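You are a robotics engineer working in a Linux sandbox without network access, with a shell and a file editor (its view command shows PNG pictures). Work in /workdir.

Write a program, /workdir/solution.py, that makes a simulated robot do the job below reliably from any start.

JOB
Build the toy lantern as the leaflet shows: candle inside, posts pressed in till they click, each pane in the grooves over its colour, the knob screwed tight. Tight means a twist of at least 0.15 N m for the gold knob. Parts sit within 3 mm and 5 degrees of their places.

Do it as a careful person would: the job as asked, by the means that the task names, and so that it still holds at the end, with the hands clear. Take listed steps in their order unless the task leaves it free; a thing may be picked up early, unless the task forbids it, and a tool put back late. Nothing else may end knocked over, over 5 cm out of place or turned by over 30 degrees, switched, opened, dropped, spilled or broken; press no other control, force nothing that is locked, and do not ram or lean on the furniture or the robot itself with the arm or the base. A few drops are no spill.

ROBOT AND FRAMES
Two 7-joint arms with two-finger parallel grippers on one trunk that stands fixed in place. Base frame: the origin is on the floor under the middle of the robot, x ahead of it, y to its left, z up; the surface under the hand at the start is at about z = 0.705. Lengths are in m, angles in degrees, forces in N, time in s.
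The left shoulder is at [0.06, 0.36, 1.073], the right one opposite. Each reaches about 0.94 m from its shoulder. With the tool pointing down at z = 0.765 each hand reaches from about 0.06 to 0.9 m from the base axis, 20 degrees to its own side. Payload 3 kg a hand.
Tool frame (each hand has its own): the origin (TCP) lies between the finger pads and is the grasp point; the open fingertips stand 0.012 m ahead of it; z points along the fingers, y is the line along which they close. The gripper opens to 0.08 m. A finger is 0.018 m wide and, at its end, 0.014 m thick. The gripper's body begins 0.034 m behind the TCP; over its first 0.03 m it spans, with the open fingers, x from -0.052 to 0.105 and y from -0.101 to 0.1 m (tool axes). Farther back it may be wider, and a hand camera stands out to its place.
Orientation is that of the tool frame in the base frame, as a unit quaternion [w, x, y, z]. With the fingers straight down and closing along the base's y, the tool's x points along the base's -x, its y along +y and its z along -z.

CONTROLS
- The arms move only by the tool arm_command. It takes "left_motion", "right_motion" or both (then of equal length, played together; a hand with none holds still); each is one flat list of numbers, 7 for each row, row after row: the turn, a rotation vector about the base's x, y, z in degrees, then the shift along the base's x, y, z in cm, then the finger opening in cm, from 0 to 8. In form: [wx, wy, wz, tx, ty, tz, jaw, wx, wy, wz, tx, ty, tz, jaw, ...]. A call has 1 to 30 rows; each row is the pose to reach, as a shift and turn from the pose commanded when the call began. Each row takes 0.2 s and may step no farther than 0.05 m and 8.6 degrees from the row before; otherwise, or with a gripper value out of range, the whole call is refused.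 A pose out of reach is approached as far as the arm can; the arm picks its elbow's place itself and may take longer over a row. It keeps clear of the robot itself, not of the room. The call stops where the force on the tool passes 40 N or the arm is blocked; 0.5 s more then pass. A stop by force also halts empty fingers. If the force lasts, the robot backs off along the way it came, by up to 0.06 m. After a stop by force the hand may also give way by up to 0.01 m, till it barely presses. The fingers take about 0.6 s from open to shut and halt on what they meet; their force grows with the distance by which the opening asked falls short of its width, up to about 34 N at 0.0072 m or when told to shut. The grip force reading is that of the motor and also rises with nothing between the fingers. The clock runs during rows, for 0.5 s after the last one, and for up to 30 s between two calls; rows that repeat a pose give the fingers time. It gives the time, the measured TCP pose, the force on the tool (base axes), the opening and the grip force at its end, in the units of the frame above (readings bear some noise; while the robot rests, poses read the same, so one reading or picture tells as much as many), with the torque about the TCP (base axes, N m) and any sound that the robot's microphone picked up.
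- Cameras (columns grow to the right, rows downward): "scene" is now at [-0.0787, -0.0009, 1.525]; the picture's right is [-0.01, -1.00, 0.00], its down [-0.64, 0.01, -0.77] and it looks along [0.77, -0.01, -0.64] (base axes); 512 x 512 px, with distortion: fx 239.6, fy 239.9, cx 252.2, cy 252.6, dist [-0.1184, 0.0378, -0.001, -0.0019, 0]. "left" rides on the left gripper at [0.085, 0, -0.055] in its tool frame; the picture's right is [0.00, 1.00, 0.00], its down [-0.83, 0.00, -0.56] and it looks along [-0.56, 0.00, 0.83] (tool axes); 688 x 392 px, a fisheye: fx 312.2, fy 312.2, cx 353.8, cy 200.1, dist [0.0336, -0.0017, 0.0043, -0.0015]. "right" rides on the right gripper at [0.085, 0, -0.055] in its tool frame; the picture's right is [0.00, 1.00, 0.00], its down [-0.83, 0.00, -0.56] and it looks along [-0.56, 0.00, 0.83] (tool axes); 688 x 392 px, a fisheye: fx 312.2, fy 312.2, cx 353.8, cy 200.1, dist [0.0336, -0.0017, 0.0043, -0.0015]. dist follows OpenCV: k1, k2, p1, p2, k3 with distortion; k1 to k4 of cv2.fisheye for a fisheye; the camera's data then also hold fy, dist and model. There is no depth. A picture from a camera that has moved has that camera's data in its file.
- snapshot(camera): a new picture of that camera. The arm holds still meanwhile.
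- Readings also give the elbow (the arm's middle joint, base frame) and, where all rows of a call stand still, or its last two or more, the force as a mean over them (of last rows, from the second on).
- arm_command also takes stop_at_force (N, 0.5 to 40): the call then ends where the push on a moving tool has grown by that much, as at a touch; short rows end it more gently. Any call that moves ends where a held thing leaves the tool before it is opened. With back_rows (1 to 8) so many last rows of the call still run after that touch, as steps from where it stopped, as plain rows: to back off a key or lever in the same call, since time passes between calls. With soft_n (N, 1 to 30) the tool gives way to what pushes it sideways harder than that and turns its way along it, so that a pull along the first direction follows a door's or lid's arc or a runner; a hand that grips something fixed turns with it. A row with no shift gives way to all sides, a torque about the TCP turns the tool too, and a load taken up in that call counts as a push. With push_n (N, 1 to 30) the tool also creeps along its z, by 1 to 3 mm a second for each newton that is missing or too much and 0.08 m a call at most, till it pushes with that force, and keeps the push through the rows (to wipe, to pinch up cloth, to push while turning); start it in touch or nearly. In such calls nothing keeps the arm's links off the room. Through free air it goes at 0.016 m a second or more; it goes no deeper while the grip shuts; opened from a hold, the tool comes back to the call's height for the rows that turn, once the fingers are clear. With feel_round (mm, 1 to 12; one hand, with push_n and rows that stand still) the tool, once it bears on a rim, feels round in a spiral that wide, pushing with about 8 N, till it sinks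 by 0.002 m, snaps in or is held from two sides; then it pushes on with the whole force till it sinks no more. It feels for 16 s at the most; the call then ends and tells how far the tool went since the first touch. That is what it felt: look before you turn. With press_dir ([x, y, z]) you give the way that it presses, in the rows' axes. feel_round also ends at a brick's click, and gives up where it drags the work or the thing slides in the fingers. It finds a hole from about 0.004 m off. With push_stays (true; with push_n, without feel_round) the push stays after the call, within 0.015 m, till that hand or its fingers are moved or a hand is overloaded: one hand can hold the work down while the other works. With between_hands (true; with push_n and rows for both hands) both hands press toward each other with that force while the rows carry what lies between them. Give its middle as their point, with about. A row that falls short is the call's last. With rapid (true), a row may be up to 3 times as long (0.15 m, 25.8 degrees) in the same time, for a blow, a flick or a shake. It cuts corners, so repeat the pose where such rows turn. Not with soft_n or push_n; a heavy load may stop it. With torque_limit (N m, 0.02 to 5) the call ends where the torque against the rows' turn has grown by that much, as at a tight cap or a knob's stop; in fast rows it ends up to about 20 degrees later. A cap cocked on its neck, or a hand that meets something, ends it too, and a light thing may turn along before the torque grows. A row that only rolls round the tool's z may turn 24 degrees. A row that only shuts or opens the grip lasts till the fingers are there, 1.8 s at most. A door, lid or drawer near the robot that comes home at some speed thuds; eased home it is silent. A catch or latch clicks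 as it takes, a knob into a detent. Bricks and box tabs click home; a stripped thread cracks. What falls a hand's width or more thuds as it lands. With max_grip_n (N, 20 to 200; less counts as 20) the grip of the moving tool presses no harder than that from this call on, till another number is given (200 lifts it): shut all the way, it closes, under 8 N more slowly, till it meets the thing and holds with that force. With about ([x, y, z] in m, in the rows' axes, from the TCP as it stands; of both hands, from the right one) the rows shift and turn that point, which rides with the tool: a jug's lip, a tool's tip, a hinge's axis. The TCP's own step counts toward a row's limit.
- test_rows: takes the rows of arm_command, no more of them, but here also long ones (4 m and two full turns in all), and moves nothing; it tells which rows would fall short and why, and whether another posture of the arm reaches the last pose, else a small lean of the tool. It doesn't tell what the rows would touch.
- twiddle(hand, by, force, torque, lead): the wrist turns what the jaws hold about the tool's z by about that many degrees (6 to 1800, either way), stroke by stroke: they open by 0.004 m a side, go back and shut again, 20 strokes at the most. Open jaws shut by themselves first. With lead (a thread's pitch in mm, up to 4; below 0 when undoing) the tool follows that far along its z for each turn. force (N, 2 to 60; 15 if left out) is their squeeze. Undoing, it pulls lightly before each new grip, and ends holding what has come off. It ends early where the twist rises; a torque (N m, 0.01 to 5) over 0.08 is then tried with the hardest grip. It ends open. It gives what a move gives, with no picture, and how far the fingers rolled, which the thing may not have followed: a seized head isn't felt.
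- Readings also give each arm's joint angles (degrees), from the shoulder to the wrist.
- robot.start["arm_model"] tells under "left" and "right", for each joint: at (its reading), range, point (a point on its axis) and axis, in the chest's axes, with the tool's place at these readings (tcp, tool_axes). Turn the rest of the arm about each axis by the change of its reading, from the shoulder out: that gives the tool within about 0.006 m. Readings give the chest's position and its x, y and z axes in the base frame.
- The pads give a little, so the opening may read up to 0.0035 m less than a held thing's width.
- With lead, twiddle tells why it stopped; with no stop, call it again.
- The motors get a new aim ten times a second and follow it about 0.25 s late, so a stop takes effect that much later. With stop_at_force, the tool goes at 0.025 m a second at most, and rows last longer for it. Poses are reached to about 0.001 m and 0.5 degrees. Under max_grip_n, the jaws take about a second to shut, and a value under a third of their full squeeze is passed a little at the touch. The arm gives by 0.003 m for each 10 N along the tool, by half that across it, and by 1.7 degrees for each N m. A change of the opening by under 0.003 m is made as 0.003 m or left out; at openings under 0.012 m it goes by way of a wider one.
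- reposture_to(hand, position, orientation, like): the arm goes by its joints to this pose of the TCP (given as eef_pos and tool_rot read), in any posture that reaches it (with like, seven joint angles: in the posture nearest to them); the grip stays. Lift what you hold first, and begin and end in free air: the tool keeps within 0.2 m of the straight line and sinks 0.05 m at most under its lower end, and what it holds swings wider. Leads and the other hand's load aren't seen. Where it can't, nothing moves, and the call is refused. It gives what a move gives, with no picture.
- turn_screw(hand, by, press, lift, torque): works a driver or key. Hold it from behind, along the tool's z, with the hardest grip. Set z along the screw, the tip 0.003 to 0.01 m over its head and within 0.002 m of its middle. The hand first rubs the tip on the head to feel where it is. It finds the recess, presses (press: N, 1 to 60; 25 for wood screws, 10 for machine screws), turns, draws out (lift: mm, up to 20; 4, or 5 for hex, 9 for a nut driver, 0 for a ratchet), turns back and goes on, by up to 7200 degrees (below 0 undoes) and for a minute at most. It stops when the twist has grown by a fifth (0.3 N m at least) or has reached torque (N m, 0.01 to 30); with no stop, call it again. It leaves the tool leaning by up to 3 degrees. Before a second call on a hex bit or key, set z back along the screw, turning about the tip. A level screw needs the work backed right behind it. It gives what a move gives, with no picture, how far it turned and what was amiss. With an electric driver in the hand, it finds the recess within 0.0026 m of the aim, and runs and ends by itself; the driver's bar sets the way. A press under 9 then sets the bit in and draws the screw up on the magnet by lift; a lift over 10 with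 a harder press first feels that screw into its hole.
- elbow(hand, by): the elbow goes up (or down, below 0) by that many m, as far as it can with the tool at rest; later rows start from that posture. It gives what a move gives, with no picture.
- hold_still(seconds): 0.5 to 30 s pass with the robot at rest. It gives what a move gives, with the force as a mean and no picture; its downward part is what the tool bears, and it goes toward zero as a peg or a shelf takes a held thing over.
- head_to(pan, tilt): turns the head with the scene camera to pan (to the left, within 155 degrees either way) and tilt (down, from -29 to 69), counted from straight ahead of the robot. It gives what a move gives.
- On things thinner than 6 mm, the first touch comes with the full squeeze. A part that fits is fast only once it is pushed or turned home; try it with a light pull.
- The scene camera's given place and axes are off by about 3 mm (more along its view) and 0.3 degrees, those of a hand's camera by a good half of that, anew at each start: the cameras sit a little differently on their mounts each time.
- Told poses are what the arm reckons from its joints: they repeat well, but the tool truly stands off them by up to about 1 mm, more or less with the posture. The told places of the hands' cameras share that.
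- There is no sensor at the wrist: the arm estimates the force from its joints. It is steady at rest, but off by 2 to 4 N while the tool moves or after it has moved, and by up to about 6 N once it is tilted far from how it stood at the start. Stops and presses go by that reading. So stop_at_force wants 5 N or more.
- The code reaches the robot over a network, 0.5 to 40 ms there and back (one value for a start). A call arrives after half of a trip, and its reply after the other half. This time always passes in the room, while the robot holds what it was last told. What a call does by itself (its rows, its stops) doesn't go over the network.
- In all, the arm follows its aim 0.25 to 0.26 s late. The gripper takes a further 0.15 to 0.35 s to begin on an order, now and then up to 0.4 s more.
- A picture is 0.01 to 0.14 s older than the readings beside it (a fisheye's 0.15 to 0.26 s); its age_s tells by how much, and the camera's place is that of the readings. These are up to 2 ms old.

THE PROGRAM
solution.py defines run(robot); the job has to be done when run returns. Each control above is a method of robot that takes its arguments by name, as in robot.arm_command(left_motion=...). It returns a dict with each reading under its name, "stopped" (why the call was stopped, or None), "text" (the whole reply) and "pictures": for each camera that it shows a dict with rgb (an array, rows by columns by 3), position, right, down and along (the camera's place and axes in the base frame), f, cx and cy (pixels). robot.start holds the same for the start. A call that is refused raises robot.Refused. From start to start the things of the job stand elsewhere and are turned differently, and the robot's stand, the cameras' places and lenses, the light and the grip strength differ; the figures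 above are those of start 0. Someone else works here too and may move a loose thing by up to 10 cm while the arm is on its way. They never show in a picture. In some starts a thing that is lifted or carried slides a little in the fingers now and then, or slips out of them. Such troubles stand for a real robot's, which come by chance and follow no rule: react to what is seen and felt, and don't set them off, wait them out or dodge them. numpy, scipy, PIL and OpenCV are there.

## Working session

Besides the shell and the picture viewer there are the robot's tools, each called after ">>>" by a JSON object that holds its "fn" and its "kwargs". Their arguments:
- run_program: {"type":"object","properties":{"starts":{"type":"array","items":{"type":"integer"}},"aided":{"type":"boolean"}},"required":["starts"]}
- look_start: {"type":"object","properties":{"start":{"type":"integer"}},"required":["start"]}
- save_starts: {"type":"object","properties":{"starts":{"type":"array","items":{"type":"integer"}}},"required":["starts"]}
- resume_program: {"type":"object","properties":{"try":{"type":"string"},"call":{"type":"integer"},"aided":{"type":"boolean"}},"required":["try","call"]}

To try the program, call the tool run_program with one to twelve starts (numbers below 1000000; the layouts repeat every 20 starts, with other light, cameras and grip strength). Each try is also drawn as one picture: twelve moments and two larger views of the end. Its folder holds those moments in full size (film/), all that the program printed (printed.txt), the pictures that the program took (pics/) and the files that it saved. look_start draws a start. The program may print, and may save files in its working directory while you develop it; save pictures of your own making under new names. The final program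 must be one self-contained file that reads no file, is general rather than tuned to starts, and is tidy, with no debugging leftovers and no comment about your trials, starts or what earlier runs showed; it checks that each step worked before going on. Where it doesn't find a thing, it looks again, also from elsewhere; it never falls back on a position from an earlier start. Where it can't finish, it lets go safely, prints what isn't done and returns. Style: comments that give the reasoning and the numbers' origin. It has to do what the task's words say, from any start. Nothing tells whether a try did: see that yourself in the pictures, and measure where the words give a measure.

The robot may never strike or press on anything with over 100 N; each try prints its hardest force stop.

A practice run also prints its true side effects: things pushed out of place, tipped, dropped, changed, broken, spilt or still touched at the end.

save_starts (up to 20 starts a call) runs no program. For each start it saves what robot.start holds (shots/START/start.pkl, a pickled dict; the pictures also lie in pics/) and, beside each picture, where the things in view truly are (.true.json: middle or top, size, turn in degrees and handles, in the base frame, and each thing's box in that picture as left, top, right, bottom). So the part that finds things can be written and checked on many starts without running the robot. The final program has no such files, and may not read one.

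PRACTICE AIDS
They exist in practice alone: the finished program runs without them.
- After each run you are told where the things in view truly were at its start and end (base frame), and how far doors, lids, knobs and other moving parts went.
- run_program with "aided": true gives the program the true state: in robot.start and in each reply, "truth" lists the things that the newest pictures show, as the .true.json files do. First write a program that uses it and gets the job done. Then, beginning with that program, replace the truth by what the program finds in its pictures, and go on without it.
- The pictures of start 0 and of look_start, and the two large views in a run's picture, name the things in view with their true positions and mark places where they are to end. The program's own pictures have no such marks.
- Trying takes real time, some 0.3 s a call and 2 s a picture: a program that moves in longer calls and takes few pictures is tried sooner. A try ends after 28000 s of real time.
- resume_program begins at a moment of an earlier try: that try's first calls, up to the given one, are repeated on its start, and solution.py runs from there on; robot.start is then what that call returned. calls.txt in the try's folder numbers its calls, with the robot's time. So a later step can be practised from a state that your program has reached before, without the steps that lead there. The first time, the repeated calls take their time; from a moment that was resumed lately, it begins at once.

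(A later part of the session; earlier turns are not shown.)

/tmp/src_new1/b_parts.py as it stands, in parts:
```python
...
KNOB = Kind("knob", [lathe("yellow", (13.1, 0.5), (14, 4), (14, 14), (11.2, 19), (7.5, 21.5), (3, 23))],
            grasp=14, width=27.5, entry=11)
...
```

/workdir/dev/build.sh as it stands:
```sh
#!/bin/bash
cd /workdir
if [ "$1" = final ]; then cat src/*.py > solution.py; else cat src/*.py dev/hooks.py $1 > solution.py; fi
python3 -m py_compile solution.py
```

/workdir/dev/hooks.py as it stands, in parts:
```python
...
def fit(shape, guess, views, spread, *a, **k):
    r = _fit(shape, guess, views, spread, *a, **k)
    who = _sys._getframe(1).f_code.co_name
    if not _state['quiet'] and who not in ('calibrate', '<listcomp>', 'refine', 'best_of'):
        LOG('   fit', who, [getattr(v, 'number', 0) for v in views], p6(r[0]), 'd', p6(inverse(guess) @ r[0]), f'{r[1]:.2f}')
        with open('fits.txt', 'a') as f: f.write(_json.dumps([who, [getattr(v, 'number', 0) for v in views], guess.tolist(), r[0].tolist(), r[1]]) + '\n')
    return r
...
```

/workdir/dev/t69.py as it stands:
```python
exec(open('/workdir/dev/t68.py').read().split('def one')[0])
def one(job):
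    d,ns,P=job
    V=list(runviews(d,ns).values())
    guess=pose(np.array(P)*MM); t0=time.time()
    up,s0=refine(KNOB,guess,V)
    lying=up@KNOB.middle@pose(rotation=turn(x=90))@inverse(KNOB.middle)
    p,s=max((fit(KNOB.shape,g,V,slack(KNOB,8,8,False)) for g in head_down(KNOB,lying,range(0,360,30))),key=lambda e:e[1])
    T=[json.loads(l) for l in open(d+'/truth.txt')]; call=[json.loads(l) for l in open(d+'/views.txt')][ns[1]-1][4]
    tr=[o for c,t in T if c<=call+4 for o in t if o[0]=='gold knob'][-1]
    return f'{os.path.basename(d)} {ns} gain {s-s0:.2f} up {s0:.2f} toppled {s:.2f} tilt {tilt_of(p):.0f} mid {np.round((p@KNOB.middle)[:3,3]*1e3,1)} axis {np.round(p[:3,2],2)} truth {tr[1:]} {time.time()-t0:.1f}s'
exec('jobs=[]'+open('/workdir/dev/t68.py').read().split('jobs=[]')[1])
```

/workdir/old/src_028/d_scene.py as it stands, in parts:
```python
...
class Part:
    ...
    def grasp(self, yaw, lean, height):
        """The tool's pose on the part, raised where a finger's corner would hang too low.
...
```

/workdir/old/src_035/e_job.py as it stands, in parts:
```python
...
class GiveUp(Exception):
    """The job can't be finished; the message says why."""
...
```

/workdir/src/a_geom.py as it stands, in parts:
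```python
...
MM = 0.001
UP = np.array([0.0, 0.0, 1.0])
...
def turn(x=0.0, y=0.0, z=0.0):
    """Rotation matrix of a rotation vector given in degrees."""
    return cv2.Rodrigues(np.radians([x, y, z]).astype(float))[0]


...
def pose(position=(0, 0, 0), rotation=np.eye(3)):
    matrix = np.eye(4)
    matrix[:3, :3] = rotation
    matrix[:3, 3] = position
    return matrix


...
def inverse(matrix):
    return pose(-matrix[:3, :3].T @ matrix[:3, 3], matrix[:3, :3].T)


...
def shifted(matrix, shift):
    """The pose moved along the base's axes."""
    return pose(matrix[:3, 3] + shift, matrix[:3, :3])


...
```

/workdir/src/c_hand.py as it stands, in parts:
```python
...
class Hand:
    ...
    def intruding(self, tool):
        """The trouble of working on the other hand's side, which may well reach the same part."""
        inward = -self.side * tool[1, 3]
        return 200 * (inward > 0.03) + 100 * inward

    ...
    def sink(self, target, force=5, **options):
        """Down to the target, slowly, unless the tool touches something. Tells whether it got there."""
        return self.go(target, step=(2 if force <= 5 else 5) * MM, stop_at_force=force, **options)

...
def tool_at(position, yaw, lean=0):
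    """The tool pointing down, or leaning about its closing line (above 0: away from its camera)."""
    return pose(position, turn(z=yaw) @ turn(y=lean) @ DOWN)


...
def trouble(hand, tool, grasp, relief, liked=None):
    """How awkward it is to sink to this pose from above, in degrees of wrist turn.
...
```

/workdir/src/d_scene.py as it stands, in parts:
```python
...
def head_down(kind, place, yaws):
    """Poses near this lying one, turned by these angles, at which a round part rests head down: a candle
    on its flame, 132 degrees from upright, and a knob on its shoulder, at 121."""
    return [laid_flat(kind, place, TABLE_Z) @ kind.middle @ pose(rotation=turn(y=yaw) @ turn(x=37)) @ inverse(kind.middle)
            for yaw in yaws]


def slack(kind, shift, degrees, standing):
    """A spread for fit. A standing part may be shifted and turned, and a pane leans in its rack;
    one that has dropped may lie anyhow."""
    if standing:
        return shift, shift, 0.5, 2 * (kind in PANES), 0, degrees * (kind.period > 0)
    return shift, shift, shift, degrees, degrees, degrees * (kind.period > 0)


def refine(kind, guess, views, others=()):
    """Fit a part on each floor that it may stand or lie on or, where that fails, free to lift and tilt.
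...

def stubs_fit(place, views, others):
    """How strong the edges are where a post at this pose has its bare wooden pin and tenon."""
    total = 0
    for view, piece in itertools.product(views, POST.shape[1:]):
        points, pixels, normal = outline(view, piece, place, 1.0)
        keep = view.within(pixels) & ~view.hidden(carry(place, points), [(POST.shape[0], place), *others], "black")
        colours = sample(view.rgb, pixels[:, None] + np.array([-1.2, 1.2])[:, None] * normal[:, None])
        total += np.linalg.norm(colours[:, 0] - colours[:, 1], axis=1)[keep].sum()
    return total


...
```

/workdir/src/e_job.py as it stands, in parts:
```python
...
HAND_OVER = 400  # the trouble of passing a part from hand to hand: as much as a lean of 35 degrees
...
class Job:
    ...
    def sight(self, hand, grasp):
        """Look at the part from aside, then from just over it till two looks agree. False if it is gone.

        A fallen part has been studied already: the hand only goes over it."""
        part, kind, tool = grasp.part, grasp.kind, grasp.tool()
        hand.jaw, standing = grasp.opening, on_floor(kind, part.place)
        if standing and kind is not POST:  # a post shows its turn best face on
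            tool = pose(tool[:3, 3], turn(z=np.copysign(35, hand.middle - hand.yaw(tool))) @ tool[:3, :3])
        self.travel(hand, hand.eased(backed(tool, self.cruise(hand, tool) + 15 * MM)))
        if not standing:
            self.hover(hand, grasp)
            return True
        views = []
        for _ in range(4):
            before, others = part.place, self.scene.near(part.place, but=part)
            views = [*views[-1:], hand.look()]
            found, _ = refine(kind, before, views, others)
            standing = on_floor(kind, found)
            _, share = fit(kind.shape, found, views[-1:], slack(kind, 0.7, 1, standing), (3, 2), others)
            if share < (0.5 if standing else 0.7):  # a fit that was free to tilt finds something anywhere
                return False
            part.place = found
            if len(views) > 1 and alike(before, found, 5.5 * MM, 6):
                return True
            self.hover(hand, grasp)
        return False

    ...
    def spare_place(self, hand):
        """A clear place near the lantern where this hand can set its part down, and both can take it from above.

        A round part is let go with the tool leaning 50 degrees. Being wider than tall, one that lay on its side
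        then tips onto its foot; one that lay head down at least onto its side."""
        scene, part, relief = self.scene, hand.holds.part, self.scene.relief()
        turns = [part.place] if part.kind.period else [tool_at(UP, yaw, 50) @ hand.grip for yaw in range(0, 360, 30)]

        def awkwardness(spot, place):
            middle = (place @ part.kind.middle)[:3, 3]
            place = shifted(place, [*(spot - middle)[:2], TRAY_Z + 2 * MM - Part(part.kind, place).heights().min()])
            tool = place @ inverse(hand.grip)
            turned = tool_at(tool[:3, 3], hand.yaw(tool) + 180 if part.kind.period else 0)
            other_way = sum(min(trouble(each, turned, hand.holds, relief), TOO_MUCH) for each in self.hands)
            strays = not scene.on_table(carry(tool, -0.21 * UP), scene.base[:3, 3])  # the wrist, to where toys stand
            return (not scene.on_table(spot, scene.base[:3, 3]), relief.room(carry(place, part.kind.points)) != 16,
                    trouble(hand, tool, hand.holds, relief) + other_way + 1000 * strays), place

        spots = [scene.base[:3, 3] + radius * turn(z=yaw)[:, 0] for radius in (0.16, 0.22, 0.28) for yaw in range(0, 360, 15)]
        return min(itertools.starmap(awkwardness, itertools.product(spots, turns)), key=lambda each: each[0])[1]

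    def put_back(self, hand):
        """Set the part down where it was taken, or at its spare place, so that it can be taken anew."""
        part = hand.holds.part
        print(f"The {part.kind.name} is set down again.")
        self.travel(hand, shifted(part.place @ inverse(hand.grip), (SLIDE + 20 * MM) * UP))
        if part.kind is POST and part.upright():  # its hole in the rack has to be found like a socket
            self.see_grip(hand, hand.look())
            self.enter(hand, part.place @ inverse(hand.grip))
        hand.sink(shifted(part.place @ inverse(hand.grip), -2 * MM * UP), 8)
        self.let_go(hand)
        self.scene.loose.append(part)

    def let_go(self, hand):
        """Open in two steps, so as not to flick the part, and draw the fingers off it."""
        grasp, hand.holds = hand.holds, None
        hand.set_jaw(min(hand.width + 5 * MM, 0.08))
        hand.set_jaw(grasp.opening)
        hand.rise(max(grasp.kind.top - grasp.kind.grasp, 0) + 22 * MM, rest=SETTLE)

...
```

```bash
cd /workdir; python3 - <<'EOF'
p='src/d_scene.py'; s=open(p).read()
s=s.replace('''def stubs_fit(place, views, others):''','''def toppled_knob(place, share, views, others):
    """From afar, a knob that lies head down looks like one that stands. Its pose if it fits much better so, else None."""
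    lying = place @ KNOB.middle @ pose(rotation=turn(x=90)) @ inverse(KNOB.middle)
    found, better = max((fit(KNOB.shape, each, views, slack(KNOB, 8, 8, False), others=others)
                         for each in head_down(KNOB, lying, range(0, 360, 30))), key=lambda each: each[1])
    return found if better > share + 0.15 else None


def stubs_fit(place, views, others):''')
open(p,'w').write(s)
p='src/e_job.py'; s=open(p).read()
s=s.replace('''            found, _ = refine(kind, before, views, others)
''','''            found, share = refine(kind, before, views, others)
            if kind is KNOB and len(views) > 1 and (toppled := toppled_knob(found, share, views, others)) is not None:
                part.place = toppled
                return True
''')
open(p,'w').write(s)
EOF
cat dev/e11.py; awk '{print $1,$2}' runs/072_start644/states.txt | tail -14 | tr '\n' ';'; sed -n 685,696p runs/072_start644/calls.txt
```

```text
# resumed later than the saved state: look again first, and build only the next step or two
_b0 = Job.build
def _b1(job):
    job.begin(); job.look_again()
    job.build_in()
Job.build = _b1
_la, _n = Job.look_again, []
def _la2(job, *a):
    _n.append(1)
    if len(_n) > 8: raise GiveUp('dev: enough')
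    return _la(job, *a)
Job.look_again = _la2
626 aim;633 enter;641 build_in;656 aim;662 enter;669 build_in;765 aim;772 enter;778 aim;800 aim;806 enter;812 aim;819 enter;824 screw;685 1032.0 s arm_command
686 1033.3 s arm_command
687 1034.4 s arm_command
688 1034.4 s snapshot
689 1034.6 s test_rows
690 1037.2 s arm_command
691 1037.2 s snapshot
692 1037.4 s test_rows
693 1040.9 s arm_command
694 1040.9 s snapshot
695 1041.1 s test_rows
696 1044.3 s arm_command
```

```bash
cd /workdir; cat dev/e11.py > dev/e17.py; sed -n '/^_cg = /,$p' dev/e15.py >> dev/e17.py; python3 dev/resume.py 072_start644 669 dev/e17.py
```

```text
[('46', 'build_in'), ('71', 'build_in'), ('96', 'build_in'), ('172', 'build_in'), ('197', 'build_in'), ('240', 'build_in'), ('267', 'build_in'), ('343', 'build_in'), ('447', 'build_in'), ('541', 'build_in'), ('566', 'build_in'), ('641', 'build_in'), ('669', 'build_in')]
```

>>> {"fn": "resume_program", "kwargs": {"try": "072_start644", "call": 693, "aided": true}}

```text
start 644: the program ran to its end; ended at 1925 s after 508 calls; force stops 2, the hardest at 40 N; side effects: none; picture: runs/073_start644/film.png
truly, at the start (base frame, m): lantern base middle [0.661, -0.03, 0.72], turned 102.0 degrees; toy candle middle [0.582, 0.346, 0.734], turned -83.0 degrees; red picture pane middle [0.682, -0.26, 0.759], turned -90.0 degrees; yellow picture pane middle [0.622, -0.26, 0.759], turned -90.0 degrees; yellow picture pane middle [0.502, -0.26, 0.759], turned -90.0 degrees; red picture pane middle [0.562, -0.26, 0.759], turned -90.0 degrees; square lantern roof middle [0.534, -0.402, 0.758], turned -90.0 degrees; green lantern bead middle [0.507, 0.451, 0.713], turned 124.0 degrees; round lantern roof middle [0.676, -0.373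, 0.724], turned -42.0 degrees; lantern post middle [0.665, 0.315, 0.774], turned -88.0 degrees; lantern post middle [0.667, 0.255, 0.774], turned -88.0 degrees; lantern post middle [0.669, 0.195, 0.774], turned -88.0 degrees; lantern post middle [0.671, 0.135, 0.774], turned -88.0 degrees; gold knob middle [0.462, 0.0, 0.716], turned 81.0 degrees; tray of lantern posts middle [0.608, 0.223, 0.715], turned -88.0 degrees; tray of lantern panes middle [0.59, -0.34, 0.716], turned -90.0 degrees
truly, at the end (base frame, m): lantern base middle [0.66, -0.03, 0.72], turned 101.0 degrees; yellow picture pane middle [0.651, 0.011, 0.778], turned 12.0 degrees; yellow picture pane middle [0.668, -0.07, 0.778], turned -169.0 degrees; red picture pane middle [0.618, -0.038, 0.778], turned 101.0 degrees; square lantern roof middle [0.659, -0.029, 0.878], turned -79.0 degrees; green lantern bead middle [0.659, -0.03, 0.879], turned 123.0 degrees; round lantern roof middle [0.659, -0.03, 0.901], turned -41.0 degrees; lantern post middle [0.61, 0.003, 0.777], turned 11.0 degrees; lantern post middle [0.627, -0.079, 0.777], turned 12.0 degrees; lantern post middle [0.709, -0.062, 0.777], turned -78.0 degrees; gold knob middle [0.472, -0.172, 0.717], turned 13.0 degrees; tray of lantern panes middle [0.589, -0.346, 0.716], turned -91.0 degrees; tray of lantern posts middle [0.607, 0.223, 0.715], turned -88.0 degrees; middle birch drawer middle [0.581, -0.428, 0.591], slid to 0.0 (shut 0.0, open 0.304)
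truly, parts that move: top grey drawer slides from 0 (shut) to 296 (open) mm: 0 at the start, 0 to 0 on the way, 0 at the end; left birch drawer slides from 0 (shut) to 304 (open) mm: 0 at the start, 0 to 0 on the way, 0 at the end; middle birch drawer slides from 0 (shut) to 304 (open) mm: 0 at the start, 0 to 0 on the way, 0 at the end
The knob is set down again.
Looking for the knob again.
The knob is set down again.
The knob is set down again.
The knob is set down again.
The knob is set down again.
The knob is set down again.
The knob is set down again.
The knob is set down again.
The knob is set down again.
The knob is set down again.
Not finished: the knob doesn't stay in the fingers or won't go into its place. Not built in: knob.
```

```bash
cd /workdir; awk '/> survey/{s=1} /< find_parts/{s=0} /> study/{s=1} /< study/{s=0} !s || /refine/' runs/073_start644/log.txt | grep -v "fit " | sed -E 's/ G .* E / E /; s/ Tz \S+//' | cut -c1-330 | head -110
```

```text
    c-1 t1041 l [459.9 419.5 1020.2 0.4 15.1 0.2] F 0.2 0.4 -0.3 w 44.7    E 139 J -56 -18 47 138 10 70 -17
    c0 t1041 r [659.3 -28.2 979.3 -0.0 -0.3 165.1] F -0.4 2.1 -0.9 w 45.2    E 126 J -17 47 62 90 -43 70 -112
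< find_parts True knob[489.7 -8.9 710.0 0.0 0.0 0.0] trays 2
> build_in knob 
> fetch knob 
   grasp right lean 0 h 0.014 tool [489.7 -8.9 724.0 0.0 0.0 25.0] tilt 0
> sight right knob
    c28 t1079 r [489.5 -8.4 971.3 0.1 0.1 60.0] F 0.7 1.4 1.7 w 46.1    E 136 J -22 18 63 123 -20 50 -7
   refine knob [10] [491.1 -7.3 705.0 0.0 0.0 0.0] d [1.4 1.7 -4.9 0.0 0.0 0.0] 0.86
    c31 t1081 r [490.9 -6.5 971.2 0.1 -0.3 24.7] F 0.6 1.5 0.3 w 46.1    E 137 J -15 15 56 123 -16 49 26
    c32 t1084 r [491.3 -6.7 893.1 0.1 -0.3 25.0] F 0.8 1.1 0.9 w 46.1    E 134 J -8 25 48 125 -28 42 34
    c33 t1088 r [491.0 -7.4 813.9 -0.2 0.1 25.0] F 0.8 3.1 0.2 w 46.1    E 130 J -1 34 38 123 -38 35 40
    c34 t1092 r [491.1 -7.3 755.3 0.2 0.0 25.0] F 1.2 1.9 0.4 w 46.1    E 126 J 4 42 32 120 -44 30 44
   refine knob [10, 11] [491.0 -8.9 710.2 0.0 0.0 0.0] d [-0.1 -1.6 5.2 0.0 0.0 0.0] 0.66
< sight True 
   grasp right lean 120 h 0.0115 tool [490.3 -13.9 731.2 22.8 -1.0 155.9] tilt 23
> sight right knob
    c37 t1096 r [488.3 -56.4 981.8 1.9 -9.6 79.9] F 0.8 2.0 0.6 w 38.0    E 139 J -31 -2 67 136 -4 35 -40
    c38 t1099 r [484.0 -121.6 992.0 22.6 -0.8 156.0] F 0.6 0.8 1.1 w 38.0    E 140 J -9 -9 34 142 40 41 -159
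    c40 t1100 r [484.5 -24.3 991.5 22.5 -1.3 155.8] F -0.1 -0.7 -1.3 w 38.0    E 139 J -4 0 40 135 32 34 -143
    c41 t1104 r [484.6 -25.1 907.1 22.6 -1.3 155.9] F 0.5 1.7 -0.3 w 38.0    E 137 J -6 13 43 138 26 20 -143
    c42 t1108 r [483.7 -24.8 827.2 22.6 -1.3 155.9] F 0.7 -0.2 2.5 w 38.0    E 133 J 0 27 37 137 20 8 -142
    c43 t1111 r [485.6 -24.5 762.4 23.0 -0.8 155.7] F 1.9 0.8 0.7 w 38.0    E 128 J 2 38 33 134 16 1 -143
< sight True 
> grip right knob
    c44 t1112 r [485.8 -22.6 758.2 23.0 -1.3 155.8] F 0.9 1.0 0.7 w 38.0    E 128 J 3 39 32 133 16 0 -143
    c45 t1114 r [489.8 -14.1 730.2 22.4 -0.9 156.3] F 0.4 0.4 -0.7 w 38.0    E 125 J 7 43 29 130 15 -1 -143
    c46 t1115 r [489.9 -14.1 730.6 22.4 -0.9 156.3] F 0.7 -0.8 -0.4 w 26.7    E 125 J 7 43 29 130 15 -1 -143
< grip True 
> lift right 
    c47 t1117 r [490.3 -14.0 754.4 22.4 -0.9 156.3] F 0.9 2.1 -0.6 w 26.7   T[2, 0, 12] tilt 122 E 127 J 6 39 30 131 17 2 -144
> put_back right
    c49 t1123 r [476.8 -85.1 988.4 -22.4 -18.4 111.8] F 1.0 1.5 0.1 w 26.7   T[3, 1, 12] tilt 88 E 139 J -10 -1 51 134 -36 53 -49
    c50 t1127 r [467.5 -127.7 785.3 -50.2 0.2 90.0] F 0.4 2.1 0.9 w 26.7   T[3, 0, 12] tilt 65 E 125 J 8 44 37 114 -56 86 -10
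    c51 t1129 r [468.0 -127.1 732.3 -49.9 -0.2 90.3] F 2.2 2.2 1.5 w 26.7   T[3, 0, 12] tilt 66 E 122 J 10 51 34 110 -60 84 -7
> let_go right
    c52 t1130 r [467.9 -127.3 732.4 -49.9 -0.2 90.3] F 2.3 2.3 2.1 w 31.6    E 122 J 10 51 34 110 -60 84 -7
    c53 t1131 r [467.9 -127.3 732.4 -49.9 -0.2 90.3] F 2.3 2.4 2.2 w 37.4    E 122 J 10 51 34 110 -60 84 -7
    c54 t1133 r [468.3 -127.6 763.1 -49.9 -0.2 90.3] F 1.2 0.9 -0.6 w 37.4    E 124 J 8 47 36 113 -58 85 -9
< find_parts True knob[467.5 -166.6 709.9 0.0 0.0 0.0] trays 2
   grasp right lean 0 h 0.014 tool [467.5 -166.6 723.9 0.0 0.0 90.0] tilt 0
> sight right knob
    c84 t1174 l [459.7 419.7 1020.0 0.0 14.9 0.0] F -1.2 -2.5 1.3 w 79.8    E 140 J -28 -13 20 138 2 69 -10
    c86 t1177 r [467.2 -166.3 971.3 0.2 -0.0 55.1] F -1.4 2.8 -0.9 w 46.1    E 140 J -11 -10 36 144 9 44 -36
   refine knob [20] [468.2 -166.2 710.0 0.0 0.0 0.0] d [0.7 0.5 0.1 0.0 0.0 0.0] 1.00
    c89 t1179 r [467.9 -165.4 970.5 -0.2 -0.4 90.4] F 1.2 1.6 2.2 w 46.1    E 140 J -6 -9 32 144 7 44 -70
    c90 t1182 r [468.1 -165.3 892.7 -0.1 -0.4 90.2] F 1.8 3.2 2.3 w 46.1    E 139 J -7 3 32 147 -3 31 -62
    c91 t1186 r [468.3 -166.6 818.8 -0.1 0.1 90.2] F 0.4 3.4 0.4 w 46.1    E 136 J -6 16 27 146 -21 21 -50
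    c92 t1189 r [468.1 -166.1 759.9 -0.1 0.1 89.8] F -0.8 1.0 0.2 w 46.1    E 132 J 3 26 17 142 -32 15 -41
   refine knob [20, 21] [467.7 -166.3 710.0 0.0 0.0 0.0] d [-0.5 -0.1 0.1 0.0 0.0 0.0] 0.93
< sight True 
> grip right knob
    c94 t1191 r [467.4 -165.1 755.0 -0.1 0.1 89.8] F 2.1 1.2 1.0 w 46.1    E 132 J 3 27 16 142 -32 14 -40
    c95 t1193 r [467.6 -166.6 724.0 0.2 0.1 90.2] F -1.6 0.8 -0.4 w 46.1    E 130 J 7 32 12 140 -36 10 -38
    c96 t1194 r [467.6 -166.6 724.1 0.2 0.1 90.2] F -1.6 0.8 -0.4 w 27.0    E 130 J 7 32 12 140 -36 10 -38
< grip True 
> lift right 
    c97 t1195 r [467.5 -167.0 747.5 0.2 0.1 90.2] F 0.0 1.5 -1.5 w 27.0   T[-1, 0, 8] tilt 180 E 131 J 4 28 15 142 -33 13 -40
> aim right 
    c99 t1200 r [659.5 -28.3 975.7 0.5 0.2 177.6] F -0.2 0.3 1.6 w 27.0   T[-1, 0, 8] tilt 179 E 129 J -3 35 39 91 -24 62 -135
    c102 t1201 r [658.2 -29.1 969.5 -0.1 0.3 177.6] F 0.7 2.8 0.4 w 27.0   T[-1, 0, 8] tilt 180 E 129 J -2 36 39 92 -24 62 -135
> enter right 
    c104 t1204 r [657.8 -27.7 945.0 -0.2 -0.1 177.6] F 1.1 0.6 0.4 w 27.0 row 8 (right hand): TOUCH  T[-1, 0, 7] tilt 180 E 129 J -2 37 38 93 -26 59 -134
< enter False 
> holds_fast right 
    c105 t1204 r [658.1 -28.6 945.1 -0.1 -0.2 177.6] F 0.6 2.0 3.0 w 27.0   T[-1, -1, 7] tilt 179 E 129 J -2 37 38 93 -26 59 -134
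    c106 t1206 r [658.9 -29.7 945.0 0.2 -0.4 137.5] F 0.4 1.3 4.7 w 27.0   T[-1, 0, 7] tilt 179 E 129 J 3 35 31 94 -21 57 -97
    c107 t1207 r [658.1 -30.0 945.8 0.2 -0.3 137.5] F -0.1 2.0 -1.7 w 27.0   T[-1, 0, 8] tilt 179 E 129 J 3 34 31 94 -20 57 -97
    c108 t1208 r [658.9 -28.7 951.3 0.2 -0.3 137.5] F -0.2 1.1 -0.4 w 27.0   T[-1, 0, 7] tilt 179 E 129 J 3 34 31 93 -20 58 -97
< holds_fast False 
> aim right 
    c111 t1211 r [657.5 -29.5 973.3 -0.2 -0.1 -167.5] F 1.0 1.1 0.4 w 27.0   T[-2, 0, 7] tilt 180 E 129 J -4 36 41 92 -26 62 -149
    c114 t1213 r [659.4 -28.3 970.0 -0.2 -0.1 -168.0] F 1.1 0.6 -0.6 w 27.0   T[-1, -1, 7] tilt 180 E 129 J -4 36 40 91 -26 62 -148
> enter right 
    c116 t1215 r [660.1 -27.9 944.6 0.4 -0.2 -167.5] F 0.7 0.4 0.5 w 27.0 row 7 (right hand): TOUCH  T[-1, 0, 7] tilt 180 E 128 J -3 38 40 92 -27 59 -148
    c117 t1232 r [659.9 -27.3 942.5 0.3 -0.3 -166.4] F 2.1 3.1 5.9 w 27.3  ['the right tool went since the first touch: [-0.0001, 0.0006, -0.0023]'] T[-1, 0, 4] tilt 180 E 128 J -3 38 40 93 -27 59 -149
< enter False 
> holds_fast right 
    c118 t1233 r [659.9 -28.2 942.5 0.4 -0.2 -168.9] F 4.7 2.6 8.0 w 27.0   T[-1, 0, 4] tilt 180 E 128 J -3 38 39 92 -27 59 -147
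    c119 t1234 r [660.2 -30.4 942.6 0.1 -0.0 151.1] F 1.2 1.3 5.0 w 27.0   T[-1, 0, 5] tilt 180 E 129 J 2 36 32 93 -22 58 -110
    c120 t1235 r [660.1 -30.6 944.0 0.0 0.1 151.1] F 0.6 0.5 -1.8 w 27.0   T[-1, 0, 5] tilt 180 E 129 J 2 36 32 93 -21 58 -110
    c121 t1236 r [660.0 -30.5 949.1 0.0 0.0 151.1] F 2.2 1.2 0.5 w 27.0   T[-1, 0, 5] tilt 180 E 129 J 2 35 32 93 -21 58 -110
< holds_fast False 
> put_back right
    c124 t1241 r [467.5 -166.8 774.2 0.0 -0.5 90.2] F -0.1 1.4 -0.3 w 27.0   T[-1, 1, 5] tilt 180 E 133 J 3 24 18 144 -28 15 -44
    c125 t1244 r [468.8 -165.6 721.7 0.0 0.2 90.0] F 1.9 1.1 0.4 w 27.0   T[-1, 1, 5] tilt 180 E 130 J 9 33 10 140 -34 10 -39
> let_go right
    c126 t1245 r [468.8 -166.7 721.9 0.0 0.2 90.0] F 1.5 1.3 1.1 w 32.2    E 130 J 9 33 10 140 -34 10 -40
    c127 t1246 r [468.7 -166.7 721.8 0.0 0.2 90.0] F 1.4 1.3 1.2 w 45.2    E 130 J 9 33 10 140 -34 10 -40
    c128 t1247 r [469.4 -166.6 752.3 0.0 0.2 90.0] F 1.5 2.1 -0.1 w 45.2    E 132 J 4 28 15 142 -31 14 -42
> fetch knob 
   grasp right lean 0 h 0.014 tool [467.7 -166.3 724.0 0.0 0.0 90.0] tilt 0
> sight right knob
    c130 t1251 r [467.2 -165.8 971.5 0.0 -0.3 54.9] F 2.3 0.9 -0.5 w 45.2    E 140 J -11 -10 37 144 8 44 -36
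   refine knob [28] [469.4 -165.2 705.0 0.0 0.0 0.0] d [1.7 1.1 -5.1 0.0 0.0 0.0] 0.97
    c133 t1253 r [469.1 -164.9 970.9 -0.4 -0.2 90.3] F 1.7 -0.4 -0.4 w 45.2    E 140 J -7 -9 33 144 6 44 -69
    c134 t1257 r [468.8 -164.6 892.5 -0.5 -0.2 90.2] F 3.2 0.7 2.0 w 45.2    E 138 J -8 3 33 146 -4 31 -62
    c135 t1260 r [469.6 -164.8 814.3 0.1 0.2 90.2] F -1.3 1.8 -0.3 w 45.2    E 135 J -6 17 27 145 -22 21 -49
    c136 t1264 r [470.1 -165.2 755.2 -0.0 -0.3 89.6] F 1.4 -0.3 1.4 w 45.2    E 132 J 3 27 16 142 -33 14 -40
   refine knob [28, 29] [468.1 -166.3 710.0 0.0 0.0 0.0] d [-1.3 -1.1 5.0 0.0 0.0 0.0] 0.89
< sight True 
> grip right knob
    c138 t1265 r [467.9 -165.6 750.4 0.0 0.2 90.0] F -0.5 0.5 0.4 w 45.2    E 132 J 3 28 16 142 -33 14 -40
    c139 t1267 r [467.9 -166.3 723.9 0.1 0.1 90.0] F -0.4 -0.4 0.5 w 45.2    E 130 J 7 32 12 140 -36 10 -38
    c140 t1268 r [467.9 -166.3 724.0 0.1 0.1 90.0] F -0.4 -0.4 0.5 w 27.0    E 130 J 7 32 12 140 -36 10 -38
< grip True 
> lift right 
    c141 t1270 r [468.0 -166.5 747.6 0.0 0.2 90.0] F 0.7 -1.3 -3.3 w 27.0   T[-1, 1, 8] tilt 180 E 131 J 4 28 16 142 -34 13 -40
> aim right 
    c143 t1272 r [541.8 -113.9 975.8 -0.0 -0.1 129.3] F 1.2 0.4 -1.7 w 27.0   T[-1, 0, 8] tilt 180 E 138 J -10 7 37 126 -6 48 -98
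```

```bash
cd /workdir; grep -n "passed its limit" runs/073_start644/log.txt | cut -c1-260; grep -n -B4 "passed its limit" runs/073_start644/log.txt | grep -v "limit" | cut -c1-200 | head -12; grep -n "HAND_OVER \* (grasp" -B3 -A2 src/e_job.py; grep -n "only_moved" src/*.py
```

```text
225:    c164 t1322 r [661.0 -31.3 942.5 0.4 -0.5 176.7] F 1.7 3.2 2.5 Tz -0.04 w 27.0 row 3 (right hand): the force on the tool passed its limit at 40 N (the readings are from after the stop) ['the right tool went since the first touch: [0.0024, -0.0027, -0.00
306:    c211 t1405 r [663.4 -32.4 942.6 0.3 -0.7 -168.2] F 0.4 1.6 0.9 Tz -0.14 w 27.0 row 3 (right hand): the force on the tool passed its limit at 40 N (the readings are from after the stop) ['the right tool went since the first touch: [0.0019, -0.0038, 0.0]
221-   fit see_grip [34] [659.8 -29.7 970.2 -0.0 0.1 176.7] d [-0.8 -0.0 0.8 0.0 -0.1 -0.0] 0.69
222-   fit see_lantern [34] [657.6 -30.7 728.0 0.0 0.0 -78.5] d [0.2 0.2 -1.0 -0.0 0.0 0.0] 0.91
223-> enter right 
224-    c163 t1308 r [658.6 -28.6 943.6 0.3 -0.5 176.7] F -0.6 1.6 2.1 Tz 0.02 w 27.0 row 8 (right hand): TOUCH  T[-1, -1, 6] tilt 179 G 33.2 E 129 J 0 36 36 93 -24 58 -134
--
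302-   fit see_lantern [42] [659.6 -30.4 728.5 -0.0 0.1 -78.3] d [0.2 0.9 -0.5 -0.1 0.0 0.0] 0.85
303-> enter right 
304-    c209 t1397 r [661.6 -28.8 942.6 0.2 -0.7 -168.3] F 0.2 1.5 4.4 Tz -0.03 w 27.0   T[-1, 0, 5] tilt 180 G 32.7 E 129 J 1 36 34 93 -24 57 -149
305-    c210 t1398 r [661.5 -28.7 942.6 0.2 -0.4 -168.2] F -0.6 1.1 0.9 Tz -0.03 w 27.0 row 3 (right hand): TOUCH  T[-1, 0, 5] tilt 180 G 32.8 E 129 J 1 36 34 93 -23 58 -149
270-                if key not in at_seat:
271-                    at_seat[key] = seat_trouble(hand, grasp)
272-                choices.append((trouble(hand, tool, grasp, relief) + hand.intruding(tool) + at_seat[key]
273:                                + HAND_OVER * (grasp.shallow + 2 * grasp.only_moved), hand, grasp))
274-        return min(choices, key=lambda each: each[0])[1:]
275-
src/d_scene.py:71:        self.only_moved = self.handed_on and part.kind not in PANES and (lean > 0 or height > 50 * MM)
src/e_job.py:212:        if not grasp.only_moved and (taker := self.hand_on(hand, place)):
src/e_job.py:273:                                + HAND_OVER * (grasp.shallow + 2 * grasp.only_moved), hand, grasp))
```

```bash
cd /workdir; python3 - <<'EOF'
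p='src/e_job.py'; s=open(p).read()
s=s.replace('''                choices.append((trouble(hand, tool, grasp, relief) + hand.intruding(tool) + at_seat[key]
                                + HAND_OVER * (grasp.shallow + 2 * grasp.only_moved), hand, grasp))''','''                askew = 0 if part.kind.period else max(grasp.lean - 75, 0)  # a round part set down so may topple again
                choices.append((trouble(hand, tool, grasp, relief) + hand.intruding(tool) + at_seat[key] + 20 * askew
                                + HAND_OVER * (grasp.shallow + 2 * grasp.only_moved), hand, grasp))''')
open(p,'w').write(s)
EOF
python3 dev/t65.py | cut -c1-150; python3 dev/resume.py 072_start644 669 dev/e17.py
```

```text
067_start619 candle 90 left lean 75 pick tilt 15 trouble 354 1.1s -> spare [530.  30. 720.] tilt 25 tool z 733 yaw -30 trouble 630 2.4s
067_start619 candle 90 left lean 75 pick tilt 33 trouble 435 1.1s -> spare [530.  30. 720.] tilt 25 tool z 740 yaw -30 trouble 630 2.2s
067_start619 candle 132 left lean 105 pick tilt 37 trouble 474 0.2s -> spare [536.  27. 727.] tilt 55 tool z 736 yaw -30 trouble 630 2.3s
067_start624 candle 90 left lean 105 pick tilt 21 trouble 733 1.1s -> spare [518.   6. 727.] tilt 55 tool z 741 yaw -30 trouble 630 2.4s
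067_start624 candle 90 left lean 75 pick tilt 21 trouble 258 1.1s -> spare [507. -32. 720.] tilt 25 tool z 736 yaw -30 trouble 630 2.3s
067_start624 candle 132 left lean 105 pick tilt 30 trouble 842 0.2s -> spare [512. -35. 727.] tilt 55 tool z 735 yaw -30 trouble 630 2.5s
067_start616 candle 90 right lean 55 pick tilt 38 trouble 1970 1.0s
067_start616 candle 90 left lean 105 pick tilt 33 trouble 976 1.1s -> spare [387. 145. 727.] tilt 55 tool z 749 yaw -30 trouble 630 2.1s
067_start616 candle 132 no grasp
057_start560 knob 90 left lean 60 pick tilt 30 trouble 402 0.6s
057_start560 knob 90 left lean 75 pick tilt 15 trouble 187 0.6s -> spare [440.  49. 717.] tilt 25 tool z 728 yaw -60 trouble 660 2.3s
057_start560 knob 121 left lean 90 pick tilt 31 trouble 462 0.2s -> spare [441.  47. 720.] tilt 40 tool z 729 yaw -60 trouble 660 2.4s
057_start567 knob 90 right lean 75 pick tilt 15 trouble 174 0.6s -> spare [416. 121. 717.] tilt 25 tool z 728 yaw 30 trouble 630 2.3s
057_start567 knob 90 right lean 60 pick tilt 30 trouble 408 0.6s
057_start567 knob 121 no grasp
[('46', 'build_in'), ('71', 'build_in'), ('96', 'build_in'), ('172', 'build_in'), ('197', 'build_in'), ('240', 'build_in'), ('267', 'build_in'), ('343', 'build_in'), ('447', 'build_in'), ('541', 'build_in'), ('566', 'build_in'), ('641', 'build_in'), ('669', 'build_in')]
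```

>>> {"fn": "resume_program", "kwargs": {"try": "072_start644", "call": 693, "aided": true}}

```text
start 644: the program ran to its end; ended at 1830 s after 498 calls; force stops 1, the hardest at 40 N; side effects: none; picture: runs/074_start644/film.png
truly, at the start (base frame, m): lantern base middle [0.661, -0.03, 0.72], turned 102.0 degrees; toy candle middle [0.582, 0.346, 0.734], turned -83.0 degrees; red picture pane middle [0.682, -0.26, 0.759], turned -90.0 degrees; yellow picture pane middle [0.622, -0.26, 0.759], turned -90.0 degrees; yellow picture pane middle [0.502, -0.26, 0.759], turned -90.0 degrees; red picture pane middle [0.562, -0.26, 0.759], turned -90.0 degrees; square lantern roof middle [0.534, -0.402, 0.758], turned -90.0 degrees; green lantern bead middle [0.507, 0.451, 0.713], turned 124.0 degrees; round lantern roof middle [0.676, -0.373, 0.724], turned -42.0 degrees; lantern post middle [0.665, 0.315, 0.774], turned -88.0 degrees; lantern post middle [0.667, 0.255, 0.774], turned -88.0 degrees; lantern post middle [0.669, 0.195, 0.774], turned -88.0 degrees; lantern post middle [0.671, 0.135, 0.774], turned -88.0 degrees; gold knob middle [0.462, 0.0, 0.716], turned 81.0 degrees; tray of lantern posts middle [0.608, 0.223, 0.715], turned -88.0 degrees; tray of lantern panes middle [0.59, -0.34, 0.716], turned -90.0 degrees
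truly, at the end (base frame, m): lantern base middle [0.659, -0.029, 0.72], turned 102.0 degrees; yellow picture pane middle [0.651, 0.012, 0.778], turned 12.0 degrees; yellow picture pane middle [0.668, -0.07, 0.778], turned -168.0 degrees; red picture pane middle [0.618, -0.037, 0.778], turned 102.0 degrees; square lantern roof middle [0.66, -0.029, 0.878], turned -78.0 degrees; green lantern bead middle [0.66, -0.03, 0.879], turned 122.0 degrees; round lantern roof middle [0.66, -0.029, 0.901], turned -42.0 degrees; lantern post middle [0.609, 0.003, 0.777], turned 11.0 degrees; lantern post middle [0.627, -0.079, 0.777], turned 13.0 degrees; lantern post middle [0.709, -0.061, 0.777], turned -78.0 degrees; gold knob middle [0.723, 0.06, 0.719], turned -88.0 degrees; tray of lantern panes middle [0.589, -0.346, 0.716], turned -91.0 degrees; tray of lantern posts middle [0.607, 0.223, 0.715], turned -88.0 degrees; middle birch drawer middle [0.581, -0.428, 0.591], slid to 0.0 (shut 0.0, open 0.304)
truly, parts that move: left birch drawer slides from 0 (shut) to 304 (open) mm: 0 at the start, 0 to 0 on the way, 0 at the end; shape sorter lid turns from 0 (shut) to 115 (open) degrees: -0 at the start, -0 to -0 on the way, -0 at the end; middle birch drawer slides from 0 (shut) to 304 (open) mm: 0 at the start, 0 to 0 on the way, 0 at the end
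The knob is set down again.
Looking for the knob again.
The knob is set down again.
The knob is set down again.
The knob is set down again.
The knob is set down again.
The knob slipped out of the fingers.
The knob is not seen in its place: looking for it.
The knob can't be gripped where it is: trying to draw it clear.
Looking for the knob again.
The knob can't be gripped where it is: trying to draw it clear.
Looking for the knob again.
The knob can't be gripped where it is: trying to draw it clear.
Looking for the knob again.
The knob can't be gripped where it is: trying to draw it clear.
Looking for the knob again.
The knob can't be gripped where it is: trying to draw it clear.
Looking for the knob again.
The knob can't be gripped where it is: trying to draw it clear.
Looking for the knob again.
Not finished: dev: enough. Not built in: knob.
```

```bash
cd /workdir; awk '/> survey/{s=1} /< find_parts/{s=0} /> study/{s=1} /< study/{s=0} !s || /refine/' runs/074_start644/log.txt | grep -v "fit " | sed -E 's/ G .* E .*//; s/ Tz \S+//' | cut -c1-200 | sed -n 14,62p
```

```text
   refine knob [10, 11] [490.2 -5.9 711.4 20.9 2.2 0.4] d [-0.5 3.1 1.4 20.9 2.2 0.4] 0.73
< sight True 
   grasp right lean 120 h 0.0115 tool [490.7 -13.8 730.9 21.1 -3.3 158.5] tilt 21
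> sight right knob
    c37 t1094 r [483.9 -56.4 981.9 1.1 -10.0 85.0] F 1.4 3.4 0.3 w 38.0   
    c38 t1097 r [474.3 -113.1 990.6 20.6 -3.1 158.2] F 2.0 2.1 -1.2 w 38.0   
    c40 t1098 r [485.2 -24.8 989.8 21.4 -3.1 158.7] F 0.9 0.1 0.8 w 38.0   
    c41 t1102 r [485.8 -25.1 906.1 21.4 -3.2 158.7] F 1.3 0.7 0.2 w 38.0   
    c42 t1106 r [485.8 -24.8 827.4 21.0 -3.3 158.2] F 1.4 1.7 0.2 w 38.0   
    c43 t1110 r [486.2 -25.3 762.3 21.4 -3.3 158.7] F 0.0 0.3 1.0 w 38.0   
< sight True 
> grip right knob
    c44 t1111 r [486.9 -23.0 756.9 21.0 -3.2 158.7] F 1.3 -0.4 0.5 w 38.0   
    c45 t1113 r [490.6 -13.8 731.5 21.0 -3.3 158.2] F -0.5 0.9 0.3 w 38.0   
    c46 t1114 r [490.6 -13.9 731.7 20.9 -3.3 158.1] F -1.6 0.9 1.3 w 26.4   
< grip True 
> lift right 
    c47 t1115 r [490.0 -14.0 755.4 20.9 -3.3 158.1] F 1.5 1.9 0.2 w 26.4   T[1, 1, 14] tilt 121
> put_back right
    c49 t1121 r [476.9 -85.3 988.9 -23.7 -19.4 113.1] F 0.2 1.0 -1.0 w 26.4   T[2, 0, 14] tilt 89
    c50 t1125 r [468.0 -127.3 786.3 -49.9 0.0 89.7] F 1.6 -0.1 0.1 w 26.4   T[1, 0, 13] tilt 68
    c51 t1127 r [467.6 -127.3 733.8 -49.9 0.0 89.7] F -0.4 3.0 1.1 w 26.4   T[1, 1, 13] tilt 68
> let_go right
    c52 t1128 r [467.6 -127.4 733.8 -49.9 0.0 89.7] F -0.3 2.9 1.0 w 31.6   
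    c53 t1130 r [467.6 -127.4 733.8 -49.9 0.0 89.7] F -0.2 2.9 1.1 w 37.4   
    c54 t1132 r [467.7 -127.7 765.0 -49.9 0.0 89.7] F 2.3 1.9 -0.1 w 37.4   
< find_parts True knob[466.5 -166.1 709.8 0.0 0.0 0.0] trays 2
   grasp right lean 0 h 0.014 tool [466.5 -166.1 723.8 0.0 0.0 90.0] tilt 0
> sight right knob
    c84 t1173 l [460.2 419.1 1019.7 0.2 15.3 -0.1] F 0.7 -0.4 2.6 w 79.8   
    c86 t1176 r [466.8 -165.1 970.3 -0.1 0.1 55.2] F 0.3 1.4 -0.6 w 46.1   
   refine knob [20] [468.0 -165.2 705.0 0.0 0.0 0.0] d [1.5 0.9 -4.8 0.0 0.0 0.0] 0.93
    c89 t1177 r [468.0 -164.3 970.1 -0.2 -0.3 90.2] F 0.1 1.2 -0.7 w 46.1   
    c90 t1181 r [467.7 -165.0 892.3 -0.2 -0.3 90.0] F -1.2 2.2 1.6 w 46.1   
    c91 t1185 r [468.1 -164.6 814.1 -0.1 0.1 90.0] F 2.2 1.8 0.2 w 46.1   
    c92 t1188 r [468.7 -165.6 755.1 -0.1 0.1 90.0] F -0.2 1.2 1.5 w 46.1   
   refine knob [20, 21] [466.7 -166.2 710.0 0.0 0.0 0.0] d [-1.3 -1.0 5.0 0.0 0.0 0.0] 0.91
< sight True 
> grip right knob
    c94 t1190 r [466.4 -165.6 750.1 0.2 -0.2 89.8] F 1.0 0.9 0.4 w 46.1   
    c95 t1192 r [466.5 -166.1 723.3 0.2 -0.2 89.8] F -0.8 1.6 1.0 w 46.1   
    c96 t1193 r [466.5 -166.1 723.3 -0.3 -0.2 90.2] F -0.8 1.8 -0.7 w 27.0   
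< grip True 
> lift right 
    c97 t1194 r [466.5 -166.1 747.5 -0.3 -0.2 90.2] F -0.7 0.3 -0.5 w 27.0   T[-1, 1, 6] tilt 180
> aim right 
    c99 t1199 r [658.4 -29.2 974.4 -0.3 -0.2 177.6] F 0.3 -0.4 -0.4 w 27.0   T[-1, 0, 7] tilt 180
    c102 t1201 r [658.4 -27.8 969.4 0.2 -0.7 177.6] F 0.8 1.2 -0.2 w 27.0   T[-1, 0, 7] tilt 180
> enter right 
```

```bash
cd /workdir; python3 - <<'EOF'
p='src/e_job.py'; s=open(p).read()
old=s[s.index("        A round part is let go with the tool leaning 50"):s.index("        def awkwardness(spot, place):")]
new='''        A round part is let go with the tool leaning 50 degrees: being wider than tall, it then tips onto its foot.
        One that was taken too far round for that would tumble, so it is laid on its side, to be taken again."""
        scene, part, relief = self.scene, hand.holds.part, self.scene.relief()
        lean = 50 if hand.holds.lean <= 90 else hand.holds.lean - 90
        turns = [part.place] if part.kind.period else [tool_at(UP, yaw, lean) @ hand.grip for yaw in range(0, 360, 30)]

'''
s=s.replace(old,new)
s=s.replace("        hand.sink(shifted(part.place @ inverse(hand.grip), -2 * MM * UP), 8)\n        self.let_go(hand)","        hand.sink(shifted(part.place @ inverse(hand.grip), -8 * MM * UP), 8)  # the table is 5 mm under a tray's floor\n        self.let_go(hand)")
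s=s.replace("# a round part set down so may topple again","# too askew, a round part can't be stood up at once")
open(p,'w').write(s)
EOF
awk 'length>130{print FILENAME": "FNR": "length}' src/*.py; python3 dev/t65.py | cut -c1-150; cat >> dev/e17.py <<'EOF'
_pb, _m = Job.put_back, []
def _pb2(job, *a):
    _pb(job, *a); _m.append(1)
    if len(_m) > 3: raise GiveUp('dev: enough')
Job.put_back = _pb2
EOF
python3 dev/resume.py 072_start644 669 dev/e17.py
```

```text
067_start619 candle 90 left lean 75 pick tilt 15 trouble 354 1.2s -> spare [530.  30. 720.] tilt 25 tool z 733 yaw -30 trouble 630 2.4s
067_start619 candle 90 left lean 75 pick tilt 33 trouble 435 1.2s -> spare [530.  30. 720.] tilt 25 tool z 740 yaw -30 trouble 630 2.3s
067_start619 candle 132 left lean 105 pick tilt 37 trouble 474 0.2s -> spare [615.  29. 730.] tilt 90 tool z 735 yaw -30 trouble 166 2.3s
067_start624 candle 90 left lean 105 pick tilt 21 trouble 733 1.2s -> spare [515. -37. 730.] tilt 90 tool z 737 yaw -30 trouble 166 2.5s
067_start624 candle 90 left lean 75 pick tilt 21 trouble 258 1.2s -> spare [507. -32. 720.] tilt 25 tool z 736 yaw -30 trouble 630 2.4s
067_start624 candle 132 left lean 105 pick tilt 30 trouble 842 0.2s -> spare [520. -78. 730.] tilt 90 tool z 731 yaw -30 trouble 166 2.6s
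067_start616 candle 90 right lean 55 pick tilt 38 trouble 1970 1.2s
067_start616 candle 90 left lean 105 pick tilt 33 trouble 976 1.2s -> spare [389. 144. 730.] tilt 90 tool z 747 yaw -30 trouble 166 2.2s
067_start616 candle 132 no grasp
057_start560 knob 90 left lean 60 pick tilt 30 trouble 402 0.6s
057_start560 knob 90 left lean 75 pick tilt 15 trouble 187 0.6s -> spare [440.  49. 717.] tilt 25 tool z 728 yaw -60 trouble 660 2.5s
057_start560 knob 121 left lean 90 pick tilt 31 trouble 462 0.2s -> spare [441.  47. 720.] tilt 40 tool z 729 yaw -60 trouble 660 2.6s
057_start567 knob 90 right lean 75 pick tilt 15 trouble 174 0.6s -> spare [416. 121. 717.] tilt 25 tool z 728 yaw 30 trouble 630 2.4s
057_start567 knob 90 right lean 60 pick tilt 30 trouble 408 0.6s
057_start567 knob 121 no grasp
[('46', 'build_in'), ('71', 'build_in'), ('96', 'build_in'), ('172', 'build_in'), ('197', 'build_in'), ('240', 'build_in'), ('267', 'build_in'), ('343', 'build_in'), ('447', 'build_in'), ('541', 'build_in'), ('566', 'build_in'), ('641', 'build_in'), ('669', 'build_in')]
```

>>> {"fn": "resume_program", "kwargs": {"try": "072_start644", "call": 693, "aided": true}}

```text
start 644: the program ran to its end; ended at 1407 s after 236 calls; force stops 0; side effects: none; picture: runs/075_start644/film.png
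truly, at the start (base frame, m): lantern base middle [0.661, -0.03, 0.72], turned 102.0 degrees; toy candle middle [0.582, 0.346, 0.734], turned -83.0 degrees; red picture pane middle [0.682, -0.26, 0.759], turned -90.0 degrees; yellow picture pane middle [0.622, -0.26, 0.759], turned -90.0 degrees; yellow picture pane middle [0.502, -0.26, 0.759], turned -90.0 degrees; red picture pane middle [0.562, -0.26, 0.759], turned -90.0 degrees; square lantern roof middle [0.534, -0.402, 0.758], turned -90.0 degrees; green lantern bead middle [0.507, 0.451, 0.713], turned 124.0 degrees; round lantern roof middle [0.676, -0.373, 0.724], turned -42.0 degrees; lantern post middle [0.665, 0.315, 0.774], turned -88.0 degrees; lantern post middle [0.667, 0.255, 0.774], turned -88.0 degrees; lantern post middle [0.669, 0.195, 0.774], turned -88.0 degrees; lantern post middle [0.671, 0.135, 0.774], turned -88.0 degrees; gold knob middle [0.462, 0.0, 0.716], turned 81.0 degrees; tray of lantern posts middle [0.608, 0.223, 0.715], turned -88.0 degrees; tray of lantern panes middle [0.59, -0.34, 0.716], turned -90.0 degrees
truly, at the end (base frame, m): lantern base middle [0.658, -0.028, 0.72], turned 103.0 degrees; yellow picture pane middle [0.666, -0.069, 0.778], turned -167.0 degrees; red picture pane middle [0.617, -0.037, 0.778], turned 103.0 degrees; square lantern roof middle [0.658, -0.029, 0.878], turned -77.0 degrees; green lantern bead middle [0.657, -0.029, 0.879], turned 120.0 degrees; round lantern roof middle [0.657, -0.029, 0.901], turned -45.0 degrees; lantern post middle [0.607, 0.003, 0.777], turned 12.0 degrees; lantern post middle [0.626, -0.079, 0.777], turned 13.0 degrees; lantern post middle [0.708, -0.06, 0.777], turned -77.0 degrees; gold knob middle [0.658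, -0.029, 0.926], turned -95.0 degrees; tray of lantern panes middle [0.589, -0.346, 0.716], turned -91.0 degrees; tray of lantern posts middle [0.607, 0.223, 0.715], turned -88.0 degrees; middle birch drawer middle [0.581, -0.428, 0.591], slid to 0.0 (shut 0.0, open 0.304)
truly, parts that move: left birch drawer slides from 0 (shut) to 304 (open) mm: 0 at the start, 0 to 0 on the way, 0 at the end; shape sorter lid turns from 0 (shut) to 115 (open) degrees: -0 at the start, -0 to -0 on the way, -0 at the end; middle birch drawer slides from 0 (shut) to 304 (open) mm: 0 at the start, 0 to 0 on the way, 0 at the end; top grey drawer slides from 0 (shut) to 296 (open) mm: 0 at the start, 0 to 0 on the way, 0 at the end; middle grey drawer slides from 0 (shut) to 296 (open) mm: 0 at the start, 0 to 0 on the way, 0 at the end
The knob is set down again.
Looking for the knob again.
The lantern is built and its knob is tight.
```

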